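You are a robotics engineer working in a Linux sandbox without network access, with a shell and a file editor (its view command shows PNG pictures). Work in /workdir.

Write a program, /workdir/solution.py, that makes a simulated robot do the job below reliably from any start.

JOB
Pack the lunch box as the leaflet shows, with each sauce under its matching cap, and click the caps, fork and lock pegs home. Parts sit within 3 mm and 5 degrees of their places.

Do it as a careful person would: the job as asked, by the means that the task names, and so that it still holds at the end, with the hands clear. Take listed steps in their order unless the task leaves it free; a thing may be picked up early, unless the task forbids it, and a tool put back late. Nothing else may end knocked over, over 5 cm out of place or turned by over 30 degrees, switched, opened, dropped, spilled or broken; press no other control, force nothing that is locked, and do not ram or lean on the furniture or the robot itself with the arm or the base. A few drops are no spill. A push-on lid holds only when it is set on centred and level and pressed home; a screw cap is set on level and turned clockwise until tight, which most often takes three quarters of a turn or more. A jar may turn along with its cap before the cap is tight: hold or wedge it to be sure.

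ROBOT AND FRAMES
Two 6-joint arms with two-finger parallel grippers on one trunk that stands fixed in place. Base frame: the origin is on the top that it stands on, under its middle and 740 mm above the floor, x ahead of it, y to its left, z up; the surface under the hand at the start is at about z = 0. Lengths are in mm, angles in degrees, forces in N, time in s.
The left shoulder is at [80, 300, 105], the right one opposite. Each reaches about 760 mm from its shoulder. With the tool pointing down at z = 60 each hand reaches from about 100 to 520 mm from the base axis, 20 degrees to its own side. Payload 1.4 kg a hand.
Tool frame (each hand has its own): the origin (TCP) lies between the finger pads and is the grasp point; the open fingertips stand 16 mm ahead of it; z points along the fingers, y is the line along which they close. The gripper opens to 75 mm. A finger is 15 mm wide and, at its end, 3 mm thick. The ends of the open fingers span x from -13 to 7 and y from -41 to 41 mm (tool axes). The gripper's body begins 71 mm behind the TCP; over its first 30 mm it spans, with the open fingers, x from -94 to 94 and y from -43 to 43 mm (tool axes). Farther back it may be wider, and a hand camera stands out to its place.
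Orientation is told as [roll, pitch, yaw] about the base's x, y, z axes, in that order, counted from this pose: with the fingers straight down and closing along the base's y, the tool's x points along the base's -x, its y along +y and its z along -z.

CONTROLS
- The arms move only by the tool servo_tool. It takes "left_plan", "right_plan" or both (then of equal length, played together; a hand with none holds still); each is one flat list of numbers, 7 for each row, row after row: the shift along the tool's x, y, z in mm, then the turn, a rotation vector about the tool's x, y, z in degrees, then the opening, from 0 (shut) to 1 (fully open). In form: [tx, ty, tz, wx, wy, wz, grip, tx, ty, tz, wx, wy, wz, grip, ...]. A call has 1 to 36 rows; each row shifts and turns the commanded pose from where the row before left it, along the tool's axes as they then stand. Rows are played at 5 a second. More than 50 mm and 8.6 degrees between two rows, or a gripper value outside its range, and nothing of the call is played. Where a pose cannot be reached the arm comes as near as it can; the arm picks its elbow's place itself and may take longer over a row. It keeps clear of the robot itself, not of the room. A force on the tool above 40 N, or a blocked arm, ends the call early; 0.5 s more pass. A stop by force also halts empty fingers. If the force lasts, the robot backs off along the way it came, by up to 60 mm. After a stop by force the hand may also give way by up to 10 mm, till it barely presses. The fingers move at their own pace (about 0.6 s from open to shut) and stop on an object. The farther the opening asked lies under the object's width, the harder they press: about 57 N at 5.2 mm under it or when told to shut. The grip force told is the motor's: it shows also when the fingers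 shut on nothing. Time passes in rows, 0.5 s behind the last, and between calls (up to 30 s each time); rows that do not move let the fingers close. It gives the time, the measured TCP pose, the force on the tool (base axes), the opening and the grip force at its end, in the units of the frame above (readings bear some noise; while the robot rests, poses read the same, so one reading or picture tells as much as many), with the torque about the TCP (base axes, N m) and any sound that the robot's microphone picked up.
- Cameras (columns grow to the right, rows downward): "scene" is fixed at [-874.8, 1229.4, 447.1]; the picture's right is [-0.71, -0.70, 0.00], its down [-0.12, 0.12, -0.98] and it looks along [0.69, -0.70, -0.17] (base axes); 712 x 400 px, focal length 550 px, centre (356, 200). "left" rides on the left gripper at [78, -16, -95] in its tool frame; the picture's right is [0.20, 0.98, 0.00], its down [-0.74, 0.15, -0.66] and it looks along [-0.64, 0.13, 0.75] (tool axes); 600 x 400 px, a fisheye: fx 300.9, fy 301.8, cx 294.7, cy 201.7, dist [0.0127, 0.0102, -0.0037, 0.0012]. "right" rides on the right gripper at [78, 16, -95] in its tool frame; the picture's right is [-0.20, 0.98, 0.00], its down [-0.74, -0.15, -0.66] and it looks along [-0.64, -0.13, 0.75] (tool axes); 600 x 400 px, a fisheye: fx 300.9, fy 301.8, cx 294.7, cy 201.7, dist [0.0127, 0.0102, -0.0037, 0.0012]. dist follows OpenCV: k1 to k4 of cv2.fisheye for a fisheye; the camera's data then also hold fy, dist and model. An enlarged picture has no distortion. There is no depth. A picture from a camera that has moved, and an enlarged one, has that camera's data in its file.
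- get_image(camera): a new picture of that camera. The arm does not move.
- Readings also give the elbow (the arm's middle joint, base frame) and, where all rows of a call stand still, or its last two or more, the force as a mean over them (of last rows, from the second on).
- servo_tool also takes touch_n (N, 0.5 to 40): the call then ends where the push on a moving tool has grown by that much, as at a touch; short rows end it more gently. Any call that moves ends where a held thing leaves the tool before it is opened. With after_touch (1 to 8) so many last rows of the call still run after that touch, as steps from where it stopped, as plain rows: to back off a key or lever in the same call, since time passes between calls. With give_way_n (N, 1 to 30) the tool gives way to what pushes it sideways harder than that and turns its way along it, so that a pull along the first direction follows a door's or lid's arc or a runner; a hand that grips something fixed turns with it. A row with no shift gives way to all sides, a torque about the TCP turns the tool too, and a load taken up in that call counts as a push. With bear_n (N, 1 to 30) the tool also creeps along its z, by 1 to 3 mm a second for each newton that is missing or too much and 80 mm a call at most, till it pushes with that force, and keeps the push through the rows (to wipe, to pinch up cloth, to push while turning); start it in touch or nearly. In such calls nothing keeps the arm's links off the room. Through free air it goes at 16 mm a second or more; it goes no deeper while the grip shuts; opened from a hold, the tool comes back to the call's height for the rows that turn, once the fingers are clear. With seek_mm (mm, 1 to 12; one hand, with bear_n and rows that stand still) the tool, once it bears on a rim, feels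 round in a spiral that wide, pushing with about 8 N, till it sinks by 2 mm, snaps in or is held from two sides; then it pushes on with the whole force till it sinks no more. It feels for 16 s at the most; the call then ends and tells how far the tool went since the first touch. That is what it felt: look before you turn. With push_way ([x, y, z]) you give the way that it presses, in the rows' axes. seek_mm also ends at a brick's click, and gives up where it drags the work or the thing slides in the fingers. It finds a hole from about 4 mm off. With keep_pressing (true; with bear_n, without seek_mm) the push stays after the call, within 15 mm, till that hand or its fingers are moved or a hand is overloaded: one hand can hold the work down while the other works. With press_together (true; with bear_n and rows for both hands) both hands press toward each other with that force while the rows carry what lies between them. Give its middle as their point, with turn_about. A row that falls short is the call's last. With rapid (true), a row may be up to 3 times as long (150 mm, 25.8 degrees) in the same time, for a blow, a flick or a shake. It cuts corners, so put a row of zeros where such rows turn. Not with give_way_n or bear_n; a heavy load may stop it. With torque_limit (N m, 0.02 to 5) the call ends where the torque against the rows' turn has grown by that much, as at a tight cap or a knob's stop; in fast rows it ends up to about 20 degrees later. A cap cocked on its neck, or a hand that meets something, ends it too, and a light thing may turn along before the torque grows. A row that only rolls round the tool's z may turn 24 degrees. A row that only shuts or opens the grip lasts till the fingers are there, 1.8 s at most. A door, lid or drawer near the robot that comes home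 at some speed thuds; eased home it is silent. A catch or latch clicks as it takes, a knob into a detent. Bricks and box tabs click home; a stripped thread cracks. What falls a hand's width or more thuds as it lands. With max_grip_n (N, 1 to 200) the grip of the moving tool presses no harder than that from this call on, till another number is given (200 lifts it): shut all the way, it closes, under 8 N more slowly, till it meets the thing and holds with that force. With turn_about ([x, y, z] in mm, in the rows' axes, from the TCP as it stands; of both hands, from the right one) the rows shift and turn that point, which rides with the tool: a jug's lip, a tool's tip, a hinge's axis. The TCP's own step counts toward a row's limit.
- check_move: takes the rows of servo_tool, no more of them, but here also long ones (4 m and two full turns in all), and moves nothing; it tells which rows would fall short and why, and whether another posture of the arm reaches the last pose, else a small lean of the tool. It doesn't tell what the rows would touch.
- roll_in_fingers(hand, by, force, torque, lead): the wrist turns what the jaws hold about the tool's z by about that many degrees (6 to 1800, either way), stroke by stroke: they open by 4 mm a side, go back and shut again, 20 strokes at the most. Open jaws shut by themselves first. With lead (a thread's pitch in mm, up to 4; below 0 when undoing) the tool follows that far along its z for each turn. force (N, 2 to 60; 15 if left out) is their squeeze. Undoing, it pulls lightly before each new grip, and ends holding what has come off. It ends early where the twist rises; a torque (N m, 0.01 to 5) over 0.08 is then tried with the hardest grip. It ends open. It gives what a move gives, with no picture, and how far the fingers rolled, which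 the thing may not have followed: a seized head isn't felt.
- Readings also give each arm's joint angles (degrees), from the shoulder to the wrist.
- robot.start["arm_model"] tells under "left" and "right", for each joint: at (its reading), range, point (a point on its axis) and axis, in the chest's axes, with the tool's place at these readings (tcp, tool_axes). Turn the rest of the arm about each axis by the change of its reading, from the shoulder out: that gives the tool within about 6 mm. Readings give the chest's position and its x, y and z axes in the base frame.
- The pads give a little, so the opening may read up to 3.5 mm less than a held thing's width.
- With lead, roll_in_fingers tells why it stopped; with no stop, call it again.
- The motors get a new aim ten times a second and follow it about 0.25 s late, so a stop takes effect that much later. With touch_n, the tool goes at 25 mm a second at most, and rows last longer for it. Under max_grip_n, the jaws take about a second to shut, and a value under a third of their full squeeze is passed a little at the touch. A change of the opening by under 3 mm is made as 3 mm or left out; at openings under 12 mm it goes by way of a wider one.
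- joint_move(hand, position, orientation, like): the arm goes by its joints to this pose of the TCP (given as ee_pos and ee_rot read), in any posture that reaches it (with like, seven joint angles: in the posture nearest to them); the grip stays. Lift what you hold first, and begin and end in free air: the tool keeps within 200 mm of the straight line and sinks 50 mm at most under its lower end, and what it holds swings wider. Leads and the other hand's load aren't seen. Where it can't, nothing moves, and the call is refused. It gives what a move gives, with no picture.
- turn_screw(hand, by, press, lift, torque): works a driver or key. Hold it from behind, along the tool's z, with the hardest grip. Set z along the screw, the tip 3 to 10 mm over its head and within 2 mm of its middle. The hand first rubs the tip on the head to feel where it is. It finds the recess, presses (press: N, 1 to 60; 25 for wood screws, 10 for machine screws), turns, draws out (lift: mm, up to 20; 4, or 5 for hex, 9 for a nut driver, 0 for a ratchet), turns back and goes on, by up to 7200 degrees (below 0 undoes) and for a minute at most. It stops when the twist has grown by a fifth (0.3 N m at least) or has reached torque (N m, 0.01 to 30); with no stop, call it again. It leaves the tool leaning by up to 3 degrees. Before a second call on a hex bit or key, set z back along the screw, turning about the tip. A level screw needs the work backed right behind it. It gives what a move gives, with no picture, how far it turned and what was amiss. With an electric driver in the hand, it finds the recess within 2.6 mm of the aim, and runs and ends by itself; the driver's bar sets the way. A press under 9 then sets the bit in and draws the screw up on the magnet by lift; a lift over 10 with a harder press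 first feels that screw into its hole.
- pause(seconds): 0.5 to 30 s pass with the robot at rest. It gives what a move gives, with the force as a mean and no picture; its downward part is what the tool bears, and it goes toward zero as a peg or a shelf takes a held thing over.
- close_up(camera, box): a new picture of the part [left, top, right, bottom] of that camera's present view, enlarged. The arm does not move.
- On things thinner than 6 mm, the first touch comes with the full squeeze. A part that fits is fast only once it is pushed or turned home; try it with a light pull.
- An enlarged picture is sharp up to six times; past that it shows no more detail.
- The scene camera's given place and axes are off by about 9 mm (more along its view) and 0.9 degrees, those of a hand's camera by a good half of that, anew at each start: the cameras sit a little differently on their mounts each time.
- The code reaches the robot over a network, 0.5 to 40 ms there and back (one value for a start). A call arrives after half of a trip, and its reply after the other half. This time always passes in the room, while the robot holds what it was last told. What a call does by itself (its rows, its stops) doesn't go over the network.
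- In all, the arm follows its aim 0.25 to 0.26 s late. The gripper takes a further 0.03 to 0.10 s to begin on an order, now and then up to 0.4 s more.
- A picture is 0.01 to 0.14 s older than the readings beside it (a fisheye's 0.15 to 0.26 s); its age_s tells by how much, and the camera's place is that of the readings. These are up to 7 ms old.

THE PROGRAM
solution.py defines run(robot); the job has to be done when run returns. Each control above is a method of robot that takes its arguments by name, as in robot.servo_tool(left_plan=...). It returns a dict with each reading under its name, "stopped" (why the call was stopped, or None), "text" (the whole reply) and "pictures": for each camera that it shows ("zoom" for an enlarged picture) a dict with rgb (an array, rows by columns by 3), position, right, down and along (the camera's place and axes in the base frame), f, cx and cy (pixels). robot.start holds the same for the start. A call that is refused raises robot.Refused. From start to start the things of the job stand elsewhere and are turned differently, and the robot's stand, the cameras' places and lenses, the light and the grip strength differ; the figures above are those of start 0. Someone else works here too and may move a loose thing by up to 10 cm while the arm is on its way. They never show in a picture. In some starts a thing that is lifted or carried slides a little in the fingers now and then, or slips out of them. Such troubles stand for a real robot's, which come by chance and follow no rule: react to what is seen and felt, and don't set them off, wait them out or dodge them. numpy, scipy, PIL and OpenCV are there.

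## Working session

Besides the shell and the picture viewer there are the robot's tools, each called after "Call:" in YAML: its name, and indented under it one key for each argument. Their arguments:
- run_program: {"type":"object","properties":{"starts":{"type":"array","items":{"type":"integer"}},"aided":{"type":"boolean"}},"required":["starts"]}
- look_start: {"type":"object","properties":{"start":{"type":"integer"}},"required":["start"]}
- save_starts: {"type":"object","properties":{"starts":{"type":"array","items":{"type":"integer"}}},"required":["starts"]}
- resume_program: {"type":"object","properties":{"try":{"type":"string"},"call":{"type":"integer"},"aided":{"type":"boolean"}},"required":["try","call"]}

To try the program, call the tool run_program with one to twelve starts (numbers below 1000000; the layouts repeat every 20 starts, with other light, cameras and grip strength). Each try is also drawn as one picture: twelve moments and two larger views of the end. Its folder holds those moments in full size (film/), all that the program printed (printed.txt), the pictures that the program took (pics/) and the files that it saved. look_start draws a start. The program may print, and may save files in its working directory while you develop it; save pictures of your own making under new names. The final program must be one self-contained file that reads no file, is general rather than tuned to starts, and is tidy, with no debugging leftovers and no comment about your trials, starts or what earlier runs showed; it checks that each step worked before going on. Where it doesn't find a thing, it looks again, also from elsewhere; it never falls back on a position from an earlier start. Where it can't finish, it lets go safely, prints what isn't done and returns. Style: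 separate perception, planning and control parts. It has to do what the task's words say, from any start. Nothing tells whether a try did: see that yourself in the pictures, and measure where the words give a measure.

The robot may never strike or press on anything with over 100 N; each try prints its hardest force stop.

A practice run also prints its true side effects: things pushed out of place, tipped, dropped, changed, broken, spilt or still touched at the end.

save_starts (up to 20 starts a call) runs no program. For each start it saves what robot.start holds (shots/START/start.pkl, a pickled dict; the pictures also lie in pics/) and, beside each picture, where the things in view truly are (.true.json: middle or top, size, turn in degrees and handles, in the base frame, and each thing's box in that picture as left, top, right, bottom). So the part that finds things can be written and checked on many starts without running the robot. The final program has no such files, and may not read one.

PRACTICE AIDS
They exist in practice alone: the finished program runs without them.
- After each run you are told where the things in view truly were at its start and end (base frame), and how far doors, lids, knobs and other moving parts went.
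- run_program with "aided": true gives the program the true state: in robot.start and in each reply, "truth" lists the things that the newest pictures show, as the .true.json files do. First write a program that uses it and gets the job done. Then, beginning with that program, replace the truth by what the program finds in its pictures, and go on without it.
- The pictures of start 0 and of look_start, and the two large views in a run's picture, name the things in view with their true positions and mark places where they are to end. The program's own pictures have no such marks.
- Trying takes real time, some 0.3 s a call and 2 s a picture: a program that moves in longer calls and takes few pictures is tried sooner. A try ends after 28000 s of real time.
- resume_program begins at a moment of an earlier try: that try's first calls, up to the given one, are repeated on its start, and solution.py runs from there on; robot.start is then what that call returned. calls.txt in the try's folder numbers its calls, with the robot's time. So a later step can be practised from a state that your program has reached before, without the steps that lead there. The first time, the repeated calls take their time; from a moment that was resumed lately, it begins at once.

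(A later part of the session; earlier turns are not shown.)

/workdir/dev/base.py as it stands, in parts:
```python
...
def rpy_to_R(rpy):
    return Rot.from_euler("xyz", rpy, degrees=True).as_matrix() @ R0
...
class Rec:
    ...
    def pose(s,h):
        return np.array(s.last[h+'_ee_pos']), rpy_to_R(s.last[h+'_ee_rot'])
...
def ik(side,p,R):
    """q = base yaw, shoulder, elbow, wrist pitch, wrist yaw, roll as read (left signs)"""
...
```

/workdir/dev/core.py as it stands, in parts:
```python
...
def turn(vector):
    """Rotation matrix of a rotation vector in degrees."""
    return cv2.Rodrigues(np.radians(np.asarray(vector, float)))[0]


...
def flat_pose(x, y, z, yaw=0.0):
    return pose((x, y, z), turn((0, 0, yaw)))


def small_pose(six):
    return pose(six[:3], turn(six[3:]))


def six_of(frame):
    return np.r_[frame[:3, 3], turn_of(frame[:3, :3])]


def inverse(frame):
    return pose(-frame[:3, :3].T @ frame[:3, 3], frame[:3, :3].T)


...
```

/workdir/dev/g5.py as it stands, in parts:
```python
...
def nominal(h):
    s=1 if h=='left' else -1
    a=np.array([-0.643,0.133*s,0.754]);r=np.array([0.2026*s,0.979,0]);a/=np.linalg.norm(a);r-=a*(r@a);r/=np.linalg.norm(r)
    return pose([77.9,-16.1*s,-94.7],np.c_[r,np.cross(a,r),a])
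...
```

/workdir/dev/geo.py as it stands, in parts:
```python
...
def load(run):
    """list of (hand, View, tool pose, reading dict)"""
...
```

View /workdir/pics/m.png

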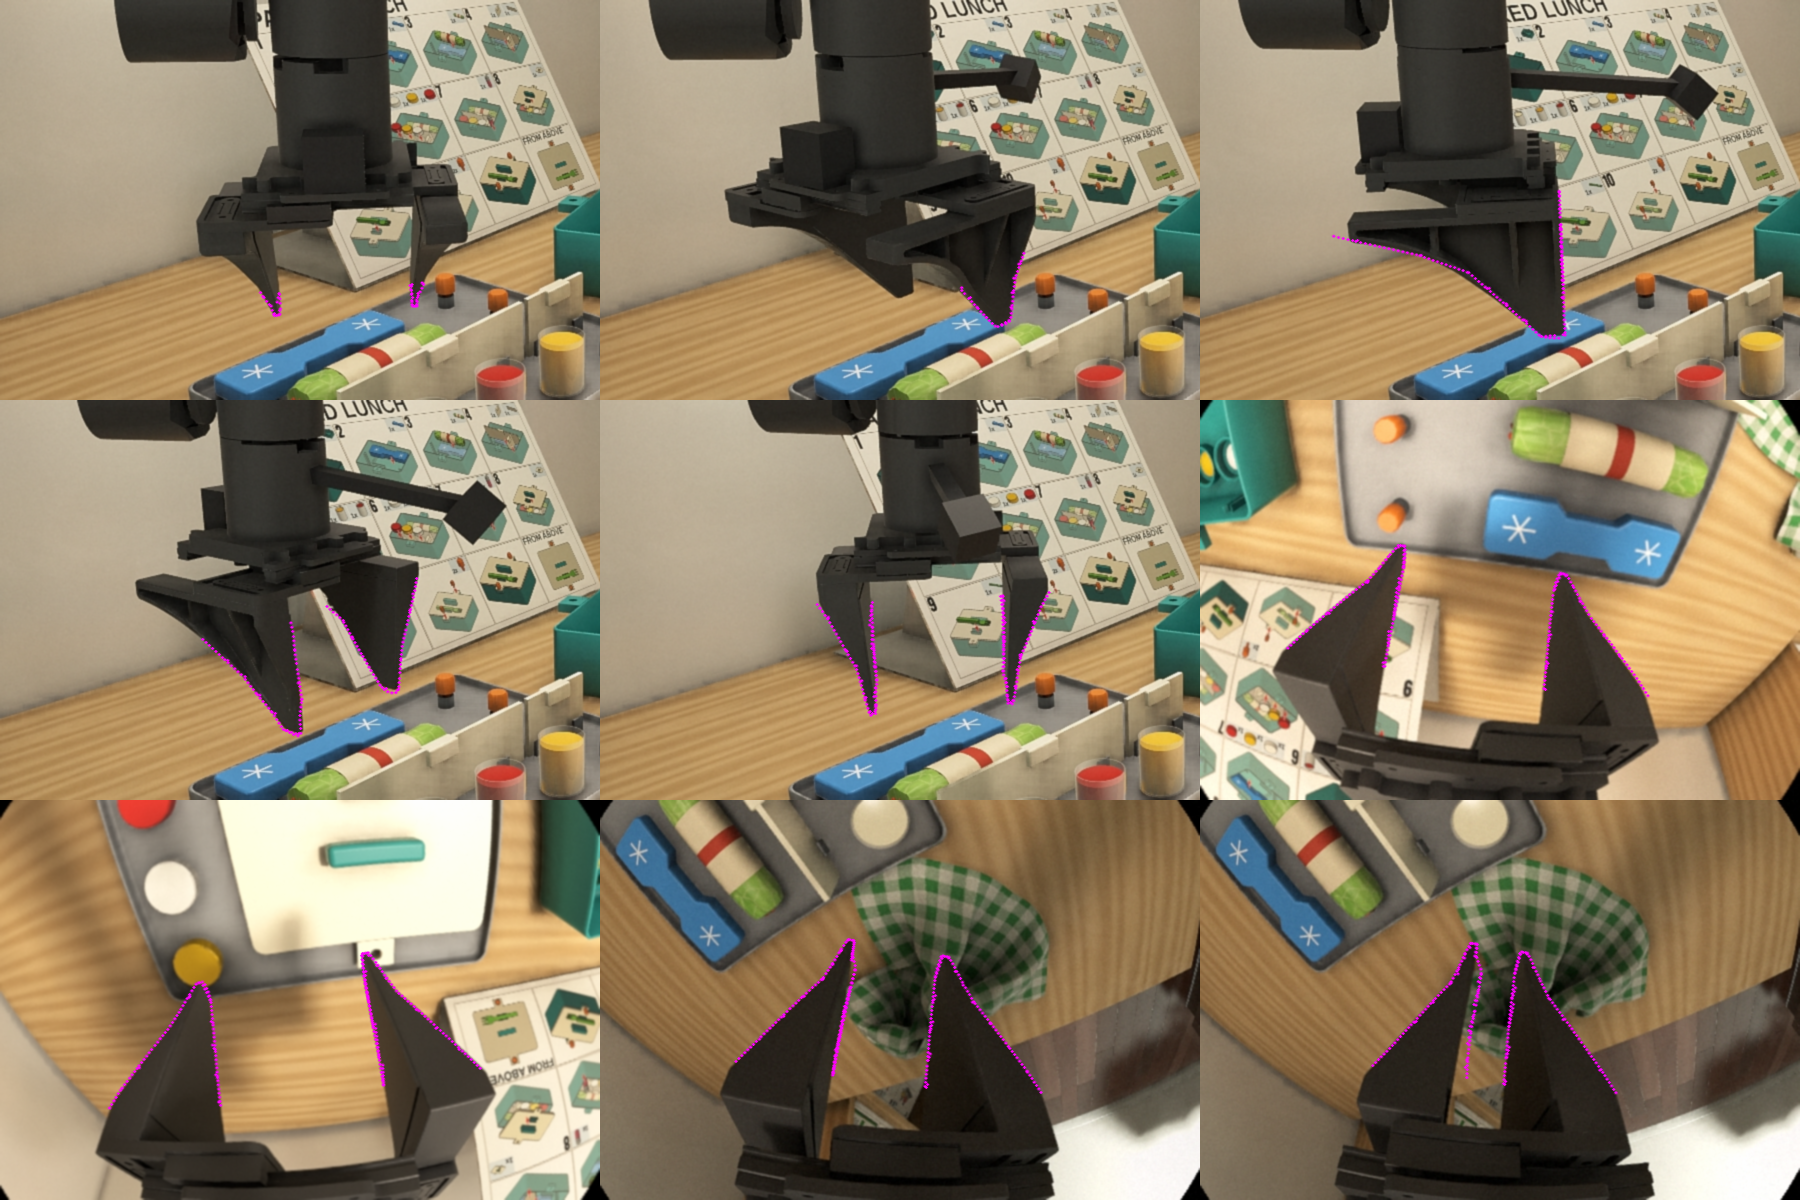

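```bash
cd /workdir/dev; cat > k1.py <<'EOF'
from geo import *
from base import rpy_to_R, ik
from g5 import nominal
def chain(side,q):
    sg=1 if side=='left' else -1
    T=pose((60,300*sg,105),turn((0,0,-sg*q[0])));F=[T]
    T=T@pose((20,0,0),turn((0,q[1],0)));F.append(T)
    T=T@pose((0,0,264),turn((0,q[2]-90,0)));F.append(T)
    T=T@pose((245,0,60),turn((0,q[3],0)));F.append(T)
    T=T@pose((74.05,0,0),turn((0,0,sg*(q[4]-90))));F.append(T)
    T=T@pose((0,0,0),turn((-sg*q[5],0,0)));F.append(T)
    return T@pose((166.3,0,-44),np.array([[0,0,1],[0,1,0],[-1,0,0.]])),F
def qof(v,h): return ik(h,v['rd'][h+'_ee_pos'],rpy_to_R(v['rd'][h+'_ee_rot']))
if __name__=='__main__':
    A,_=pickle.load(open('fingerviews.pkl','rb'))
    M=inverse([v for v in A if v['id']=='4left'][0]['T']) if 0 else inverse([v for v in A if v.get('id')=='4left'][0]['T'])
    print('mount err',six_of(inverse(nominal('left'))@M).round(1))
    V=[dict(v,g=0) for v in pickle.load(open('boxviews.pkl','rb')) if v['zoom']]+[dict(v,g=1) for v in pickle.load(open('trayviews.pkl','rb'))[0]]
    B=[(254,19,108),(335.5,319,0.8)]
    for v in V: v['q']=qof(v,'left')
    print(np.round(chain('left',V[0]['q'])[0],2),V[0]['rd']['left_ee_pos'])
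    def res(x,full=False):
        r=[]
        for v in V:
            b=np.array(B[v['g']])+x[6+3*v['g']:9+3*v['g']]
            T,F=chain('left',v['q'])
            arm=[np.hypot(*(T[:2,3]-F[k][:2,3])) for k in(1,2)]
            dq=x[:6].copy();dq[1]+=x[12]*(arm[0]-350)/300;dq[2]+=x[13]*(arm[1]-200)/300
            C=chain('left',v['q']+dq)[0]@M@small_pose(x[14:20])
            e=six_of(inverse(C@inverse(M))@flat_pose(b[0],b[1],0,b[2])@inverse(v['T'])@inverse(M))
            r.append(e)
        r=np.array(r)
        if full: return r
        return np.r_[(r/[.5,.5,.5,.15,.15,.15]).ravel(),x[:6]/3,x[6:12]/.3,x[12:14]/1,x[14:20]/[1,1,1,.3,.3,.3]]
    x=least_squares(res,np.zeros(20)).x
    print(x.round(2));
    for v,e in zip(V,res(x,True)): print(v['q'].round(0),e.round(2))
EOF
python3 k1.py
```

```text
mount err [-0.9  0.5 -0.5  0.  -0.1 -0.1]
[[-9.400e-01  3.500e-01  0.000e+00  2.483e+02]
 [ 3.500e-01  9.400e-01 -1.000e-02  2.270e+01]
 [-1.000e-02 -1.000e-02 -1.000e+00  1.453e+02]
 [ 0.000e+00  0.000e+00  0.000e+00  1.000e+00]] [248.3, 22.7, 145.3]
[ 0.1   0.95 -0.22  0.31  0.06 -6.   -2.38 -0.03 -0.4  -0.52  2.57 -0.33
  0.17  0.67  0.16  0.55 -1.78  0.25 -0.16 -0.09]
[52. 22. 73. 84. 90. 31.] [-0.82  0.42 -0.31 -0.32 -0.04  0.04]
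[56. 26. 68. 86. 90. -4.] [-0.3   1.69 -0.48 -0.33  0.29 -0.08]
[ 60.  24.  71.  85.  90. -39.] [ 0.48  1.43  0.08 -0.07  0.37 -0.1 ]
[ 63.  18.  80.  83.  90. -77.] [ 1.24  0.26 -0.02  0.05  0.28 -0.11]
[  63.   14.   85.   82.   90. -102.] [ 1.1  -0.14  0.02  0.2   0.23 -0.1 ]
[  62.   11.   89.   81.   90. -114.] [ 0.01  0.57 -0.    0.24  0.25 -0.05]
[48. 18. 79. 83. 90. 69.] [-0.83 -0.1  -0.49 -0.31 -0.25  0.01]
[42. 16. 87. 78. 90. 91.] [ 0.93 -0.2  -0.37 -0.25 -0.25  0.2 ]
[-13.  19.  79.  82.  90. -13.] [-0.81 -1.66 -0.46  0.39 -0.07  0.13]
[11. 18. 81. 81. 90. 11.] [-0.51  0.51 -1.19 -0.06 -0.05 -0.08]
[-21.   1. 101.  78.  90. -21.] [-0.45 -2.72  1.2   0.36 -0.18  0.06]
[  9.  -3. 105.  78.  90.   9.] [ 0.04  0.48  0.42  0.15 -0.05 -0.1 ]
[ -7.   2.  99.  79.  90. -87.] [-1.95  0.05  0.46 -0.34 -0.48  0.03]
[ 25.  -1. 102.  78.  90. -55.] [ 0.93  0.36  0.35 -0.15 -0.22 -0.1 ]
[-5.  9. 91. 80. 90. -6.] [-0.17 -1.6  -0.34  0.15 -0.05  0.13]
[-16.  -2. 104.  79.  90.  63.] [ 2.25 -0.19  0.75  0.24  0.25  0.22]
[ 14.   0. 101.  79.  90.  64.] [-0.93  0.83 -0.04  0.12  0.05 -0.11]
```

```bash
cd /workdir; ls -la . dev runs | head -80; cat dev/base.py
```

```text
.:
total 36
drwxr-xr-x  7 agent agent 4096 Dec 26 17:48 .
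drwxr-xr-x 22 root  root  4096 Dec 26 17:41 ..
drwxr-xr-x  2 agent agent 4096 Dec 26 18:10 dev
drwxr-xr-x  2 agent agent 4096 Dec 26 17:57 pics
drwxr-xr-x  9 agent agent 4096 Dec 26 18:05 runs
drwxr-xr-x 22 agent agent 4096 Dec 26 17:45 shots
-rw-r--r--  1 agent agent 4859 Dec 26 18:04 solution.py
drwxr-xr-x  3 agent agent 4096 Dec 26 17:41 start0

dev:
total 348904
drwxr-xr-x 2 agent agent      4096 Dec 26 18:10 .
drwxr-xr-x 7 agent agent      4096 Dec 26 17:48 ..
-rw-r--r-- 1 agent agent      4283 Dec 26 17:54 base.py
-rw-r--r-- 1 agent agent  80875574 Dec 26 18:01 boxviews.pkl
-rw-r--r-- 1 agent agent     11251 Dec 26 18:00 core.py
-rw-r--r-- 1 agent agent 200615692 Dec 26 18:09 fingerviews.pkl
-rw-r--r-- 1 agent agent      1277 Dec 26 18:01 g1.py
-rw-r--r-- 1 agent agent       605 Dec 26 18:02 g2.py
-rw-r--r-- 1 agent agent      2888 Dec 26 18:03 g3.py
-rw-r--r-- 1 agent agent      2608 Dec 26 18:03 g4.py
-rw-r--r-- 1 agent agent      2897 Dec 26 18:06 g5.py
-rw-r--r-- 1 agent agent      6106 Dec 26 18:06 geo.py
-rw-r--r-- 1 agent agent      1961 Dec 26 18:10 k1.py
-rw-r--r-- 1 agent agent      1553 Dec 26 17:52 kin0.py
-rw-r--r-- 1 agent agent       748 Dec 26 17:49 mont.py
-rw-r--r-- 1 agent agent  27038205 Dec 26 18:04 tray2views.pkl
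-rw-r--r-- 1 agent agent  48667613 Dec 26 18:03 trayviews.pkl

runs:
total 36
drwxr-xr-x 9 agent agent 4096 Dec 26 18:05 .
drwxr-xr-x 7 agent agent 4096 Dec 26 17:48 ..
drwxr-xr-x 3 agent agent 4096 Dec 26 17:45 002_start1
drwxr-xr-x 4 agent agent 4096 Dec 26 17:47 003_start4
drwxr-xr-x 4 agent agent 4096 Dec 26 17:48 004_start4
drwxr-xr-x 4 agent agent 4096 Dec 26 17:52 005_start4
drwxr-xr-x 4 agent agent 4096 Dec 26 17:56 006_start4
drwxr-xr-x 4 agent agent 4096 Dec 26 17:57 007_start4
drwxr-xr-x 4 agent agent 4096 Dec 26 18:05 008_start15
import numpy as np, pickle
from scipy.spatial.transform import Rotation as Rot
R0 = np.diag([-1.0, 1.0, -1.0])
def rpy_to_R(rpy):
    return Rot.from_euler("xyz", rpy, degrees=True).as_matrix() @ R0
def R_to_rpy(R):
    return Rot.from_matrix(R @ R0).as_euler("xyz", degrees=True)
LOG=[]
class Rec:
    def __init__(s, robot):
        s.r=robot; s.last=robot.start; s.grip={'left':1.0,'right':1.0}
        LOG.append(('start',{},robot.start))
    def call(s,name,**kw):
        r=getattr(s.r,name)(**kw)
        LOG.append((name,kw,r))
        if 'left_ee_pos' in r or 'right_ee_pos' in r: s.last={**s.last,**r}
        return r
    def pose(s,h):
        return np.array(s.last[h+'_ee_pos']), rpy_to_R(s.last[h+'_ee_rot'])
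    def rel(s,h,dp,dR=np.eye(3),step=40,astep=8,hold=0,grip=None,**kw):
        p,R=s.pose(h)
        if grip is not None: s.grip[h]=grip
        rv=Rot.from_matrix(dR).as_rotvec()
        n=max(1,int(np.ceil(max(np.linalg.norm(dp)/step,np.degrees(np.linalg.norm(rv))/astep))))
        rows=[]
        for i in range(n):
            Ri=Rot.from_rotvec(rv*i/n).as_matrix()@R
            rows+=list(Ri.T@np.array(dp)/n)+list(np.degrees(Ri.T@rv/n))+[s.grip[h]]
        rows+=[0,0,0,0,0,0,s.grip[h]]*hold
        return s.call('servo_tool',**{h+'_plan':[float(x) for x in rows]},**kw)
    def goto(s,h,p1,rpy,**kw):
        p,R=s.pose(h)
        return s.rel(h,np.array(p1)-p,rpy_to_R(rpy)@R.T,**kw)
    def show(s,h,tag=''):
        l=s.last
        print(tag,h,l['time_s'],l[h+'_ee_pos'],l[h+'_ee_rot'],'F',l[h+'_force'],'w',l[h+'_width'],'q',l[h+'_joint angles'],l['stopped'])
def dump():
    pickle.dump(LOG,open('log.pkl','wb'))
def rotm(ax,deg):
    return Rot.from_rotvec(np.array(ax,float)*np.radians(deg)).as_matrix()
def ik(side,p,R):
    """q = base yaw, shoulder, elbow, wrist pitch, wrist yaw, roll as read (left signs)"""
    sg=1 if side=='left' else -1
    w=np.array(p)-166.3*R[:,2]-44.0*R[:,0]-[60,300*sg,105]
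    az=np.arctan2(w[1],w[0])
    Rz=rotm([0,0,1],np.degrees(az))
    z=Rz.T@R[:,2]
    pit=np.arctan2(-z[2],z[0]); yaw=np.arcsin(z[1])
    r=np.hypot(w[0],w[1])-20-74.05*np.cos(pit); h=w[2]+74.05*np.sin(pit)
    d=np.hypot(r,h); l1,l2=264.0,np.hypot(245,60)
    c=(l1*l1+d*d-l2*l2)/(2*l1*d)
    if abs(c)>1: return None
    q2=np.arctan2(r,h)-np.arccos(c)
    e=np.array([r-l1*np.sin(q2),h-l1*np.cos(q2)])
    fp=np.arctan2(-e[1],e[0])+np.arctan2(60,245)
    M=(Rz@rotm([0,1,0],np.degrees(pit))@rotm([0,0,1],np.degrees(yaw))).T@R
    roll=np.arctan2(-M[1,0],-M[2,0])
    return np.array([-sg*np.degrees(az),np.degrees(q2),90+np.degrees(fp-q2),np.degrees(pit-fp),90+sg*np.degrees(yaw),sg*np.degrees(roll)])
def proj(pic,P):
    P=np.atleast_2d(P)-pic['position']
    c=P@np.array([pic['right'],pic['down'],pic['along']]).T
    if pic.get('model')=='fisheye':
        r=np.hypot(c[:,0],c[:,1])+1e-9; t=np.arctan2(r,c[:,2]); k=pic['dist']
        d=t*(1+k[0]*t**2+k[1]*t**4+k[2]*t**6+k[3]*t**8)/r
        return np.c_[pic['cx']+pic['f']*d*c[:,0],pic['cy']+pic['fy']*d*c[:,1]]
    return np.c_[pic['cx']+pic['f']*c[:,0]/c[:,2],pic['cy']+pic['f']*c[:,1]/c[:,2]]
class Arm(Rec):
    def __init__(s,robot):
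        super().__init__(robot)
        s.cmd={h:s.pose(h) for h in('left','right')}
    def go(s,h,p1,R1,step=40,astep=8,hold=0,grip=None,**kw):
        if np.shape(R1)==(3,): R1=rpy_to_R(R1)
        p,R=s.cmd[h]; p1=np.array(p1,float)
        if grip is not None: s.grip[h]=grip
        rv=Rot.from_matrix(R1@R.T).as_rotvec(); dp=p1-p
        n=max(1,int(np.ceil(max(np.linalg.norm(dp)/step,np.degrees(np.linalg.norm(rv))/astep))))
        rows=[]
        for i in range(n):
            Ri=Rot.from_rotvec(rv*i/n).as_matrix()@R
            rows+=list(Ri.T@dp/n)+list(np.degrees(Ri.T@rv/n))+[s.grip[h]]
        rows+=[0,0,0,0,0,0,s.grip[h]]*hold
        s.cmd[h]=(p1,R1)
        return s.call('servo_tool',**{h+'_plan':[float(x) for x in rows]},**kw)
    def look(s,h): return s.call('get_image',camera=h)['pictures'][h]
    def zoom(s,h,pic,P,w):
        u,v=proj(pic,P)[0]
        u=float(np.clip(u,w/2,600-w/2)); v=float(np.clip(v,w/3,400-w/3))
        return s.call('close_up',camera=h,box=[int(u-w/2),int(v-w/3),int(u+w/2),int(v+w/3)])['pictures']['zoom']
def truth(r,name):
    return [t for t in r['truth'] if t['name']==name]
```

```bash
cd /workdir; cat dev/core.py; cat dev/geo.py
```

```text
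import cv2
import numpy as np
from scipy.spatial import ConvexHull
from scipy.spatial.transform import Rotation


def turn(vector):
    """Rotation matrix of a rotation vector in degrees."""
    return cv2.Rodrigues(np.radians(np.asarray(vector, float)))[0]


def turn_of(matrix):
    """Rotation vector, in degrees, of a rotation matrix."""
    return np.degrees(Rotation.from_matrix(matrix).as_rotvec())


def pose(place=(0, 0, 0), axes=np.eye(3)):
    frame = np.eye(4)
    frame[:3, :3], frame[:3, 3] = axes, place
    return frame


def flat_pose(x, y, z, yaw=0.0):
    return pose((x, y, z), turn((0, 0, yaw)))


def small_pose(six):
    return pose(six[:3], turn(six[3:]))


def six_of(frame):
    return np.r_[frame[:3, 3], turn_of(frame[:3, :3])]


def inverse(frame):
    return pose(-frame[:3, :3].T @ frame[:3, 3], frame[:3, :3].T)


def carry(frame, points):
    return np.asarray(points, float) @ frame[:3, :3].T + frame[:3, 3]


def yaw_of(frame):
    return np.degrees(np.arctan2(frame[1, 0], frame[0, 0]))


def wrap(angle, period=360.0):
    return (angle + period / 2) % period - period / 2


class Solid:
    """A convex body of one colour, the hull of the given corners."""

    def __init__(self, corners, colour):
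        self.corners, self.colour = np.asarray(corners, float), colour
        hull = ConvexHull(self.corners)
        self.middle = self.corners[hull.vertices].mean(0)
        self.faces = hull.equations
        self.planes = np.unique(hull.equations.round(5), axis=0)
        face, side = np.nonzero(np.arange(len(hull.simplices))[:, None] < hull.neighbors)
        self.between = np.c_[face, hull.neighbors[face, side]]
        self.edges = np.c_[hull.simplices[face, (side + 1) % 3], hull.simplices[face, (side + 2) % 3]]

    def outline(self, eye, spacing):
        """Points on the outline seen from eye, and the outward direction at each."""
        front = self.faces[:, :3] @ eye + self.faces[:, 3] > 0
        edges = self.edges[front[self.between[:, 0]] != front[self.between[:, 1]]]
        if not len(edges):
            return np.zeros((0, 3)), np.zeros((0, 3))
        a, b = self.corners[edges[:, 0]] - eye, self.corners[edges[:, 1]] - eye
        out = np.cross(a, b)
        span = np.linalg.norm(out, axis=1)
        out *= (-np.sign(out @ (self.middle - eye)) / (span + 1e-9))[:, None]
        span = np.arctan2(span, (a * b).sum(1))
        ends = np.cumsum(span)
        at = np.arange(spacing / 2, ends[-1], spacing)
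        edge = np.searchsorted(ends, at)
        share = ((ends[edge] - at) / span[edge])[:, None]
        return eye + a[edge] * share + b[edge] * (1 - share), out[edge]

    def entry(self, eye, points):
        """How far toward each point (1 at the point) a ray from eye enters; inf if it misses."""
        above = self.planes[:, :3] @ eye + self.planes[:, 3]
        rate = (points - eye) @ self.planes[:, :3].T
        cross = -above / np.where(np.abs(rate) < 1e-9, 1e-9, rate)
        near = np.where(rate < 0, cross, 0).max(1).clip(0)
        far = np.where(rate >= 0, cross, np.inf).min(1)
        return np.where(near < far, near, np.inf)


def rounded(x0, x1, y0, y1, radius, steps=4):
    angles = np.linspace(0, np.pi / 2, steps + 1)
    centres = [(x1 - radius, y1 - radius), (x0 + radius, y1 - radius), (x0 + radius, y0 + radius), (x1 - radius, y0 + radius)]
    return np.concatenate([c + radius * np.c_[np.cos(angles + i * np.pi / 2), np.sin(angles + i * np.pi / 2)] for i, c in enumerate(centres)])


def level(ring, z):
    return np.c_[ring, np.full(len(ring), z)]


def block(x0, x1, y0, y1, z0, z1, colour, radius=0.0, bevel=0.0):
    """An upright block with rounded corners and bevelled top and bottom edges."""
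    rings = [level(rounded(x0 + cut, x1 - cut, y0 + cut, y1 - cut, max(radius - cut, 0)), z)
             for cut, z in ((bevel, z0), (0, z0 + bevel), (0, z1 - bevel), (bevel, z1))]
    return Solid(np.unique(np.concatenate(rings).round(4), axis=0), colour)


def lathe(profile, colour, x=0.0, y=0.0, sides=28):
    """An upright round body from (radius, height) pairs."""
    angles = np.arange(sides) * 2 * np.pi / sides
    ring = np.c_[np.cos(angles), np.sin(angles)]
    return Solid(np.concatenate([level((x, y) + radius * ring, z) for radius, z in profile]), colour)


def ramp(value, low, high):
    return np.clip((value - low) / (high - low), 0, 1)


def likeness(rgb, colour):
    """How much, from 0 to 1, each pixel looks like the named colour."""
    r, g, b = np.moveaxis(np.log(rgb + 12.0), -1, 0)
    red, blue = r - g, b - g
    if colour == "teal":
        return ramp(-red, 0.12, 0.35) * ramp(blue, -0.42, -0.25) * ramp(-blue, -0.25, -0.12)
    if colour == "red":
        return ramp(red, 0.35, 0.65) * ramp(blue, -0.45, -0.28)
    if colour == "yellow":
        return ramp(-blue, 0.6, 0.95) * ramp(-red, -0.55, -0.4) * ramp(red, -0.1, 0.0)
    if colour == "blue":
        return ramp(-red, 0.2, 0.45) * ramp(blue, 0.05, 0.2)
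    if colour == "green":
        return ramp(-red, 0.0, 0.12) * ramp(-blue, 0.35, 0.6)
    if colour == "orange":
        return ramp(red, 0.3, 0.5) * ramp(-blue, 0.2, 0.45)
    if colour == "dark":
        return ramp(-np.abs(red), -0.35, -0.2) * ramp(-np.abs(blue), -0.35, -0.2) * ramp(-g, -4.9, -4.3)
    if colour == "white":
        return ramp(-np.abs(red), -0.25, -0.15) * ramp(-np.abs(blue), -0.38, -0.25) * ramp(g, 4.4, 5.0)
    raise KeyError(colour)


class View:
    """A picture with its lens."""

    def __init__(self, picture):
        self.rgb = cv2.GaussianBlur(picture["rgb"].astype(np.float32), (0, 0), 0.7)
        self.focal = np.array([picture["f"], picture.get("fy", picture["f"])])
        self.centre = np.array([picture["cx"], picture["cy"]]) - 0.5
        self.bend = picture["dist"] if picture.get("model") == "fisheye" else None
        self.stated = pose(picture["position"], Rotation.from_matrix(np.c_[picture["right"], picture["down"], picture["along"]]).as_matrix())

    def pixels(self, points):
        x, z = points[..., :2], points[..., 2]
        if self.bend is None:
            return self.centre + self.focal * x / np.maximum(z, 1e-3)[..., None]
        off = np.linalg.norm(x, axis=-1) + 1e-9
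        angle = np.arctan2(off, z)
        bent = angle * np.polyval(np.r_[self.bend[::-1], 1], np.minimum(angle, 1.5) ** 2)
        return self.centre + self.focal * x * (bent / off)[..., None]

    def rays(self, pixels):
        x = (np.asarray(pixels, float) - self.centre) / self.focal
        bent = np.linalg.norm(x, axis=-1) + 1e-9
        angle = np.arctan(bent) if self.bend is None else bent
        for _ in range(0 if self.bend is None else 5):
            angle = bent / np.polyval(np.r_[self.bend[::-1], 1], angle ** 2)
        return np.concatenate([x * (np.sin(angle) / bent)[..., None], np.cos(angle)[..., None]], -1)

    def shows(self, pixels, margin=4):
        size = np.array(self.rgb.shape[1::-1])
        inside = ((pixels >= margin) & (pixels <= size - 1 - margin)).all(-1)
        if self.bend is not None:
            inside &= np.linalg.norm(pixels - self.centre, axis=-1) < 322 - margin
        return inside

    def colours(self, pixels):
        pixels = pixels.astype(np.float32)
        return cv2.remap(self.rgb, pixels[..., 0], pixels[..., 1], cv2.INTER_LINEAR, borderMode=cv2.BORDER_REPLICATE)

    def edges(self, pixels, normals, colour, reach):
        """The outward offset of the colour's border near each pixel, and how clear it is."""
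        steps = np.arange(-reach - 3, reach + 3.1, 0.5)
        rgb = self.colours(pixels[:, None] + steps[None, :, None] * normals[:, None])
        change = rgb[:, 7:-5] - rgb[:, 5:-7]
        grey = change.mean(-1)
        slope = np.sqrt(grey ** 2 + 3 * ((change - grey[..., None]) ** 2).mean(-1))
        like = likeness(rgb, colour)
        inner, outer = (like[:, :-12] + like[:, 2:-10]) / 2, (like[:, 12:] + like[:, 10:-2]) / 2
        contrast = (inner - outer).clip(0)
        if colour == "white":
            contrast = np.maximum(contrast, inner * ramp(np.log((rgb[:, 1:-11, 1] + 12) / (rgb[:, 11:-1, 1] + 12)), 0.05, 0.35))
        if colour == "dark":
            contrast = np.maximum(contrast, inner * ramp(np.log((rgb[:, 11:-1, 1] + 12) / (rgb[:, 1:-11, 1] + 12)), 0.15, 0.6))
        peak = np.zeros_like(slope, bool)
        peak[:, 1:-1] = (slope[:, 1:-1] >= slope[:, :-2]) & (slope[:, 1:-1] > slope[:, 2:])
        steps = steps[6:-6]
        clear = contrast * peak * ramp(slope, 1.5, 6)
        best = (clear * slope ** 0.3 * (1 - 0.4 * (steps / reach) ** 2)).argmax(1).clip(1, len(steps) - 2)
        row = np.arange(len(best))
        before, at, after = slope[row, best - 1], slope[row, best], slope[row, best + 1]
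        fine = (0.25 * (after - before) / np.maximum(2 * at - before - after, 1e-6)).clip(-0.25, 0.25)
        return steps[best] + fine, clear[row, best]


def contour(view, solids, frame, others=(), spacing=4.0):
    """Visible outline samples of a thing at frame (camera axes), as points, outward ways and colours.

    others lists (solids, frame) of the things that may hide it."""
    eye = inverse(frame)[:3, 3]
    found = [(*solid.outline(eye, spacing / view.focal[0]), solid.colour) for solid in solids if solid.colour]
    points, out = np.concatenate([f[0] for f in found]), np.concatenate([f[1] for f in found])
    colours = np.concatenate([[f[2]] * len(f[0]) for f in found])
    keep = view.shows(view.pixels(carry(frame, points)))
    points, out, colours = points[keep], out[keep], colours[keep]
    distance = np.linalg.norm(points - eye, axis=1)
    pixel = out * (distance / view.focal[0])[:, None]
    keep = np.ones(len(points), bool)
    for group, there in ((solids, frame), *others):
        change = inverse(there) @ frame
        origin = carry(change, eye)
        margin = 0 if group is solids and there is frame else 3.5
        outer, inner = carry(change, points + pixel * max(margin, 2.5)), carry(change, points - pixel * max(margin, 0.5))
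        for solid in group:
            behind = solid.entry(origin, outer)
            keep &= ~(np.isfinite(behind) & (colours == solid.colour))
            keep &= np.minimum(behind, solid.entry(origin, inner)) > 1 - 4.0 / distance - 3.0 * (colours == solid.colour)
    return points[keep], out[keep], colours[keep]


def measure(view, solids, frame, others, reach, spacing=4.0):
    """Outline points with their picture normals, the pixels where they are found, and weights."""
    points, out, colours = contour(view, solids, frame, others, spacing)
    pixels = view.pixels(carry(frame, points))
    along = np.cross(out, points - inverse(frame)[:3, 3])
    tangent = view.pixels(carry(frame, points + along * 1e-3)) - pixels
    normals = tangent[:, ::-1] * (1, -1) / (np.linalg.norm(tangent, axis=1)[:, None] + 1e-12)
    normals *= np.sign(((view.pixels(carry(frame, points + out * 0.1)) - pixels) * normals).sum(1))[:, None]
    offsets, weights = np.zeros(len(points)), np.zeros(len(points))
    for colour in set(colours):
        mine = colours == colour
        offsets[mine], weights[mine] = view.edges(pixels[mine], normals[mine], colour, reach)
    return points, normals, pixels + normals * offsets[:, None], ramp(weights, 0.1, 0.6)
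import sys,pickle; sys.path.insert(0,'/workdir/dev')
from core import *
from scipy.optimize import least_squares
from PIL import Image
def load(run):
    """list of (hand, View, tool pose, reading dict)"""
    out=[];last=None
    for n,k,r in pickle.load(open(f'/workdir/runs/{run}/log.pkl','rb')):
        if 'left_ee_pos' in r: last=r
        for c,p in r.get('pictures',{}).items():
            cam=k.get('camera',c)
            out.append(dict(cam=cam,zoom=c=='zoom',view=View(p),rd=last,pic=p,truth=r.get('truth')))
    return out
def overlay(view,sets,scale=1,base=None):
    im=cv2.resize((base if base is not None else view.rgb).clip(0,255).astype(np.uint8),None,fx=scale,fy=scale,interpolation=cv2.INTER_CUBIC)
    for px,col in sets:
        for u,v in px:
            if abs(u)<5000 and abs(v)<5000: cv2.circle(im,(int(((u+.5)*scale-.5)*16),int(((v+.5)*scale-.5)*16)),14,col,-1,cv2.LINE_AA,4)
    return im
def sheet(ims,cols,out):
    h=max(i.shape[0] for i in ims);w=max(i.shape[1] for i in ims)
    W=np.zeros((h*((len(ims)+cols-1)//cols),w*cols,3),np.uint8)
    for k,i in enumerate(ims): W[h*(k//cols):h*(k//cols)+i.shape[0],w*(k%cols):w*(k%cols)+i.shape[1]]=i
    Image.fromarray(W).save(out)
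def fit6(view,solids,T,others=(),reaches=(30,20,12,8,5,3,2)):
    for reach in reaches:
        P,N,M,W=measure(view,solids,T,others,reach)
        f=lambda x:((view.pixels(carry(T@small_pose(x),P))-M)*N).sum(1)*W
        x=least_squares(lambda x:np.r_[f(x),x/20],np.zeros(6),loss='cauchy',f_scale=max(0.4,reach/6)).x
        r=f(x)
        T=T@small_pose(x)
    return T,r[W>0.5],W
def ortho(view,T,z,x0,x1,y0,y1,s=4):
    X,Y=np.meshgrid(np.arange(x0,x1,1/s),np.arange(y1,y0,-1/s))
    px=view.pixels(carry(T,np.stack([X,Y,np.full_like(X,z)],-1)))
    return view.colours(px)*view.shows(px,0)[...,None]
def grid(im,x0,y1,s,step=10):
    im=np.ascontiguousarray(im.clip(0,255).astype(np.uint8)); o=im.copy()
    for x in np.arange(np.ceil(x0/step)*step,x0+im.shape[1]/s,step):
        u=int(round((x-x0)*s)); cv2.line(o,(u,0),(u,im.shape[0]),(255,255,255),1); cv2.putText(im,str(int(x)),(u+1,12),0,0.4,(255,0,255),1)
    for y in np.arange(np.floor(y1/step)*step,y1-im.shape[0]/s,-step):
        v=int(round((y1-y)*s)); cv2.line(o,(0,v),(im.shape[1],v),(255,255,255),1); cv2.putText(im,str(int(y)),(1,v-2),0,0.4,(255,0,255),1)
    return cv2.addWeighted(im,0.8,o,0.2,0)
from scipy.spatial import cKDTree
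def outline_px(view,solids,T,others=(),spacing=1.5):
    points,out,col=contour(view,solids,T,others,spacing)
    if len(points)==0: return np.zeros((0,2)),np.zeros((0,2)),points
    pixels=view.pixels(carry(T,points))
    along=np.cross(out,points-inverse(T)[:3,3])
    t=view.pixels(carry(T,points+along*1e-3))-pixels
    n=t[:,::-1]*(1,-1)/np.linalg.norm(t,axis=1)[:,None]
    n*=np.sign(((view.pixels(carry(T,points+out*.1))-pixels)*n).sum(1))[:,None]
    return pixels,n,points
def bundle(V,groups,d,free,reaches=(8,5,3,3,2,2),others=None,fixpose=False,sig=None,verbose=True,ppri=None):
    """groups(d,v) -> list of (solids, local frame); v['T'] is camera<-reference"""
    d=dict(d); d0=dict(d); sig=sig or {}
    for reach in reaches:
        ids=sorted({v.get('id',id(v)) for v in V},key=str);rows=[];rhs=[];nv=len(ids);nf=len(free)
        for v in V:
            i=ids.index(v.get('id',id(v)))
            w=v['view'];T=v['T']
            G=groups(d,v); Gd=[groups({**d,k:d[k]+0.2},v) for k in free]
            ext=others(d,v) if others else []
            for gi,(S,F) in enumerate(G):
                oth=ext+[(s2,T@F2) for gj,(s2,F2) in enumerate(G) if gj!=gi and s2[0].colour!='hole' and not getattr(s2[0],'thin',0) and not getattr(S[0],'thin',0)]
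                TF=T@F
                try: P,N,M,W=measure(w,S,TF,oth,reach)
                except ValueError: continue
                k=W>0.3;P,N,M,W=P[k],N[k],M[k],W[k]
                if len(P)<3: continue
                Pr=carry(F,P)
                f=lambda x:((w.pixels(carry(T@small_pose(x),Pr))-M)*N).sum(1)
                r=f(np.zeros(6));J=np.zeros((len(r),6*nv+nf))
                if not fixpose:
                    for j in range(6): J[:,6*i+j]=(f(np.eye(6)[j]*.01)-r)/.01
                p0=w.pixels(carry(TF,P))
                for j,kk in enumerate(free):
                    S2,F2=Gd[j][gi]
                    if np.allclose(F2,F) and all(a.corners.shape==b.corners.shape and np.allclose(a.corners,b.corners) for a,b in zip(S,S2)): continue
                    px,n,_=outline_px(w,S2,T@F2)
                    if len(px)==0: continue
                    dist,ix=cKDTree(np.c_[px,n*3]).query(np.c_[p0,N*3])
                    J[:,6*nv+j]=np.where(dist<3,((px[ix]-p0)*n[ix]).sum(1),0)/.2
                rows.append(J*W[:,None]);rhs.append(r*W)
        J=np.concatenate(rows);r=np.concatenate(rhs)
        pw=np.r_[np.tile(np.ones(6)/10,nv),[1/sig.get(k,3.) for k in free]]
        p0=np.r_[np.zeros(6*nv),[d[k]-d0[k] for k in free]]
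        for v in V:
            if 'prior' in v:
                i=ids.index(v.get('id',id(v)));pw[6*i:6*i+6]=0
        x=np.zeros(J.shape[1]);Hp=np.diag(pw**2);gp=pw**2*p0
        for v in {v.get('id',id(v)):v for v in V}.values():
            if 'prior' in v:
                i=ids.index(v.get('id',id(v)));T0,sg=v['prior']
                f=lambda x:six_of(T0@inverse(v['T']@small_pose(x)))/sg
                e=f(np.zeros(6));A=np.array([(f(np.eye(6)[j]*.01)-e)/.01 for j in range(6)]).T
                Hp[6*i:6*i+6,6*i:6*i+6]=A.T@A;gp[6*i:6*i+6]=A.T@e
        for _ in range(8):
            e=r+J@x;ww=1/(1+(e/max(.35,reach/6))**2)
            H=(J.T*ww)@J+Hp
            x=-np.linalg.solve(H,(J.T*ww)@r+gp)
        for v in V:
            i=ids.index(v.get('id',id(v)));v['T']=v['T']@small_pose(x[6*i:6*i+6])
        for j,k in enumerate(free): d[k]+=x[6*nv+j]
        e=r+J@x
    sd=np.sqrt(np.diag(np.linalg.inv(H)))[6*nv:]*0.5
    if verbose: print('n',len(e),'med',np.median(abs(e)).round(3),'p90',np.percentile(abs(e),90).round(2),' '.join(f'{k}={d[k]:.2f}({s:.2f})' for k,s in zip(free,sd)))
    return d
def thin(S):
    for s in S: s.thin=1
    return S
```

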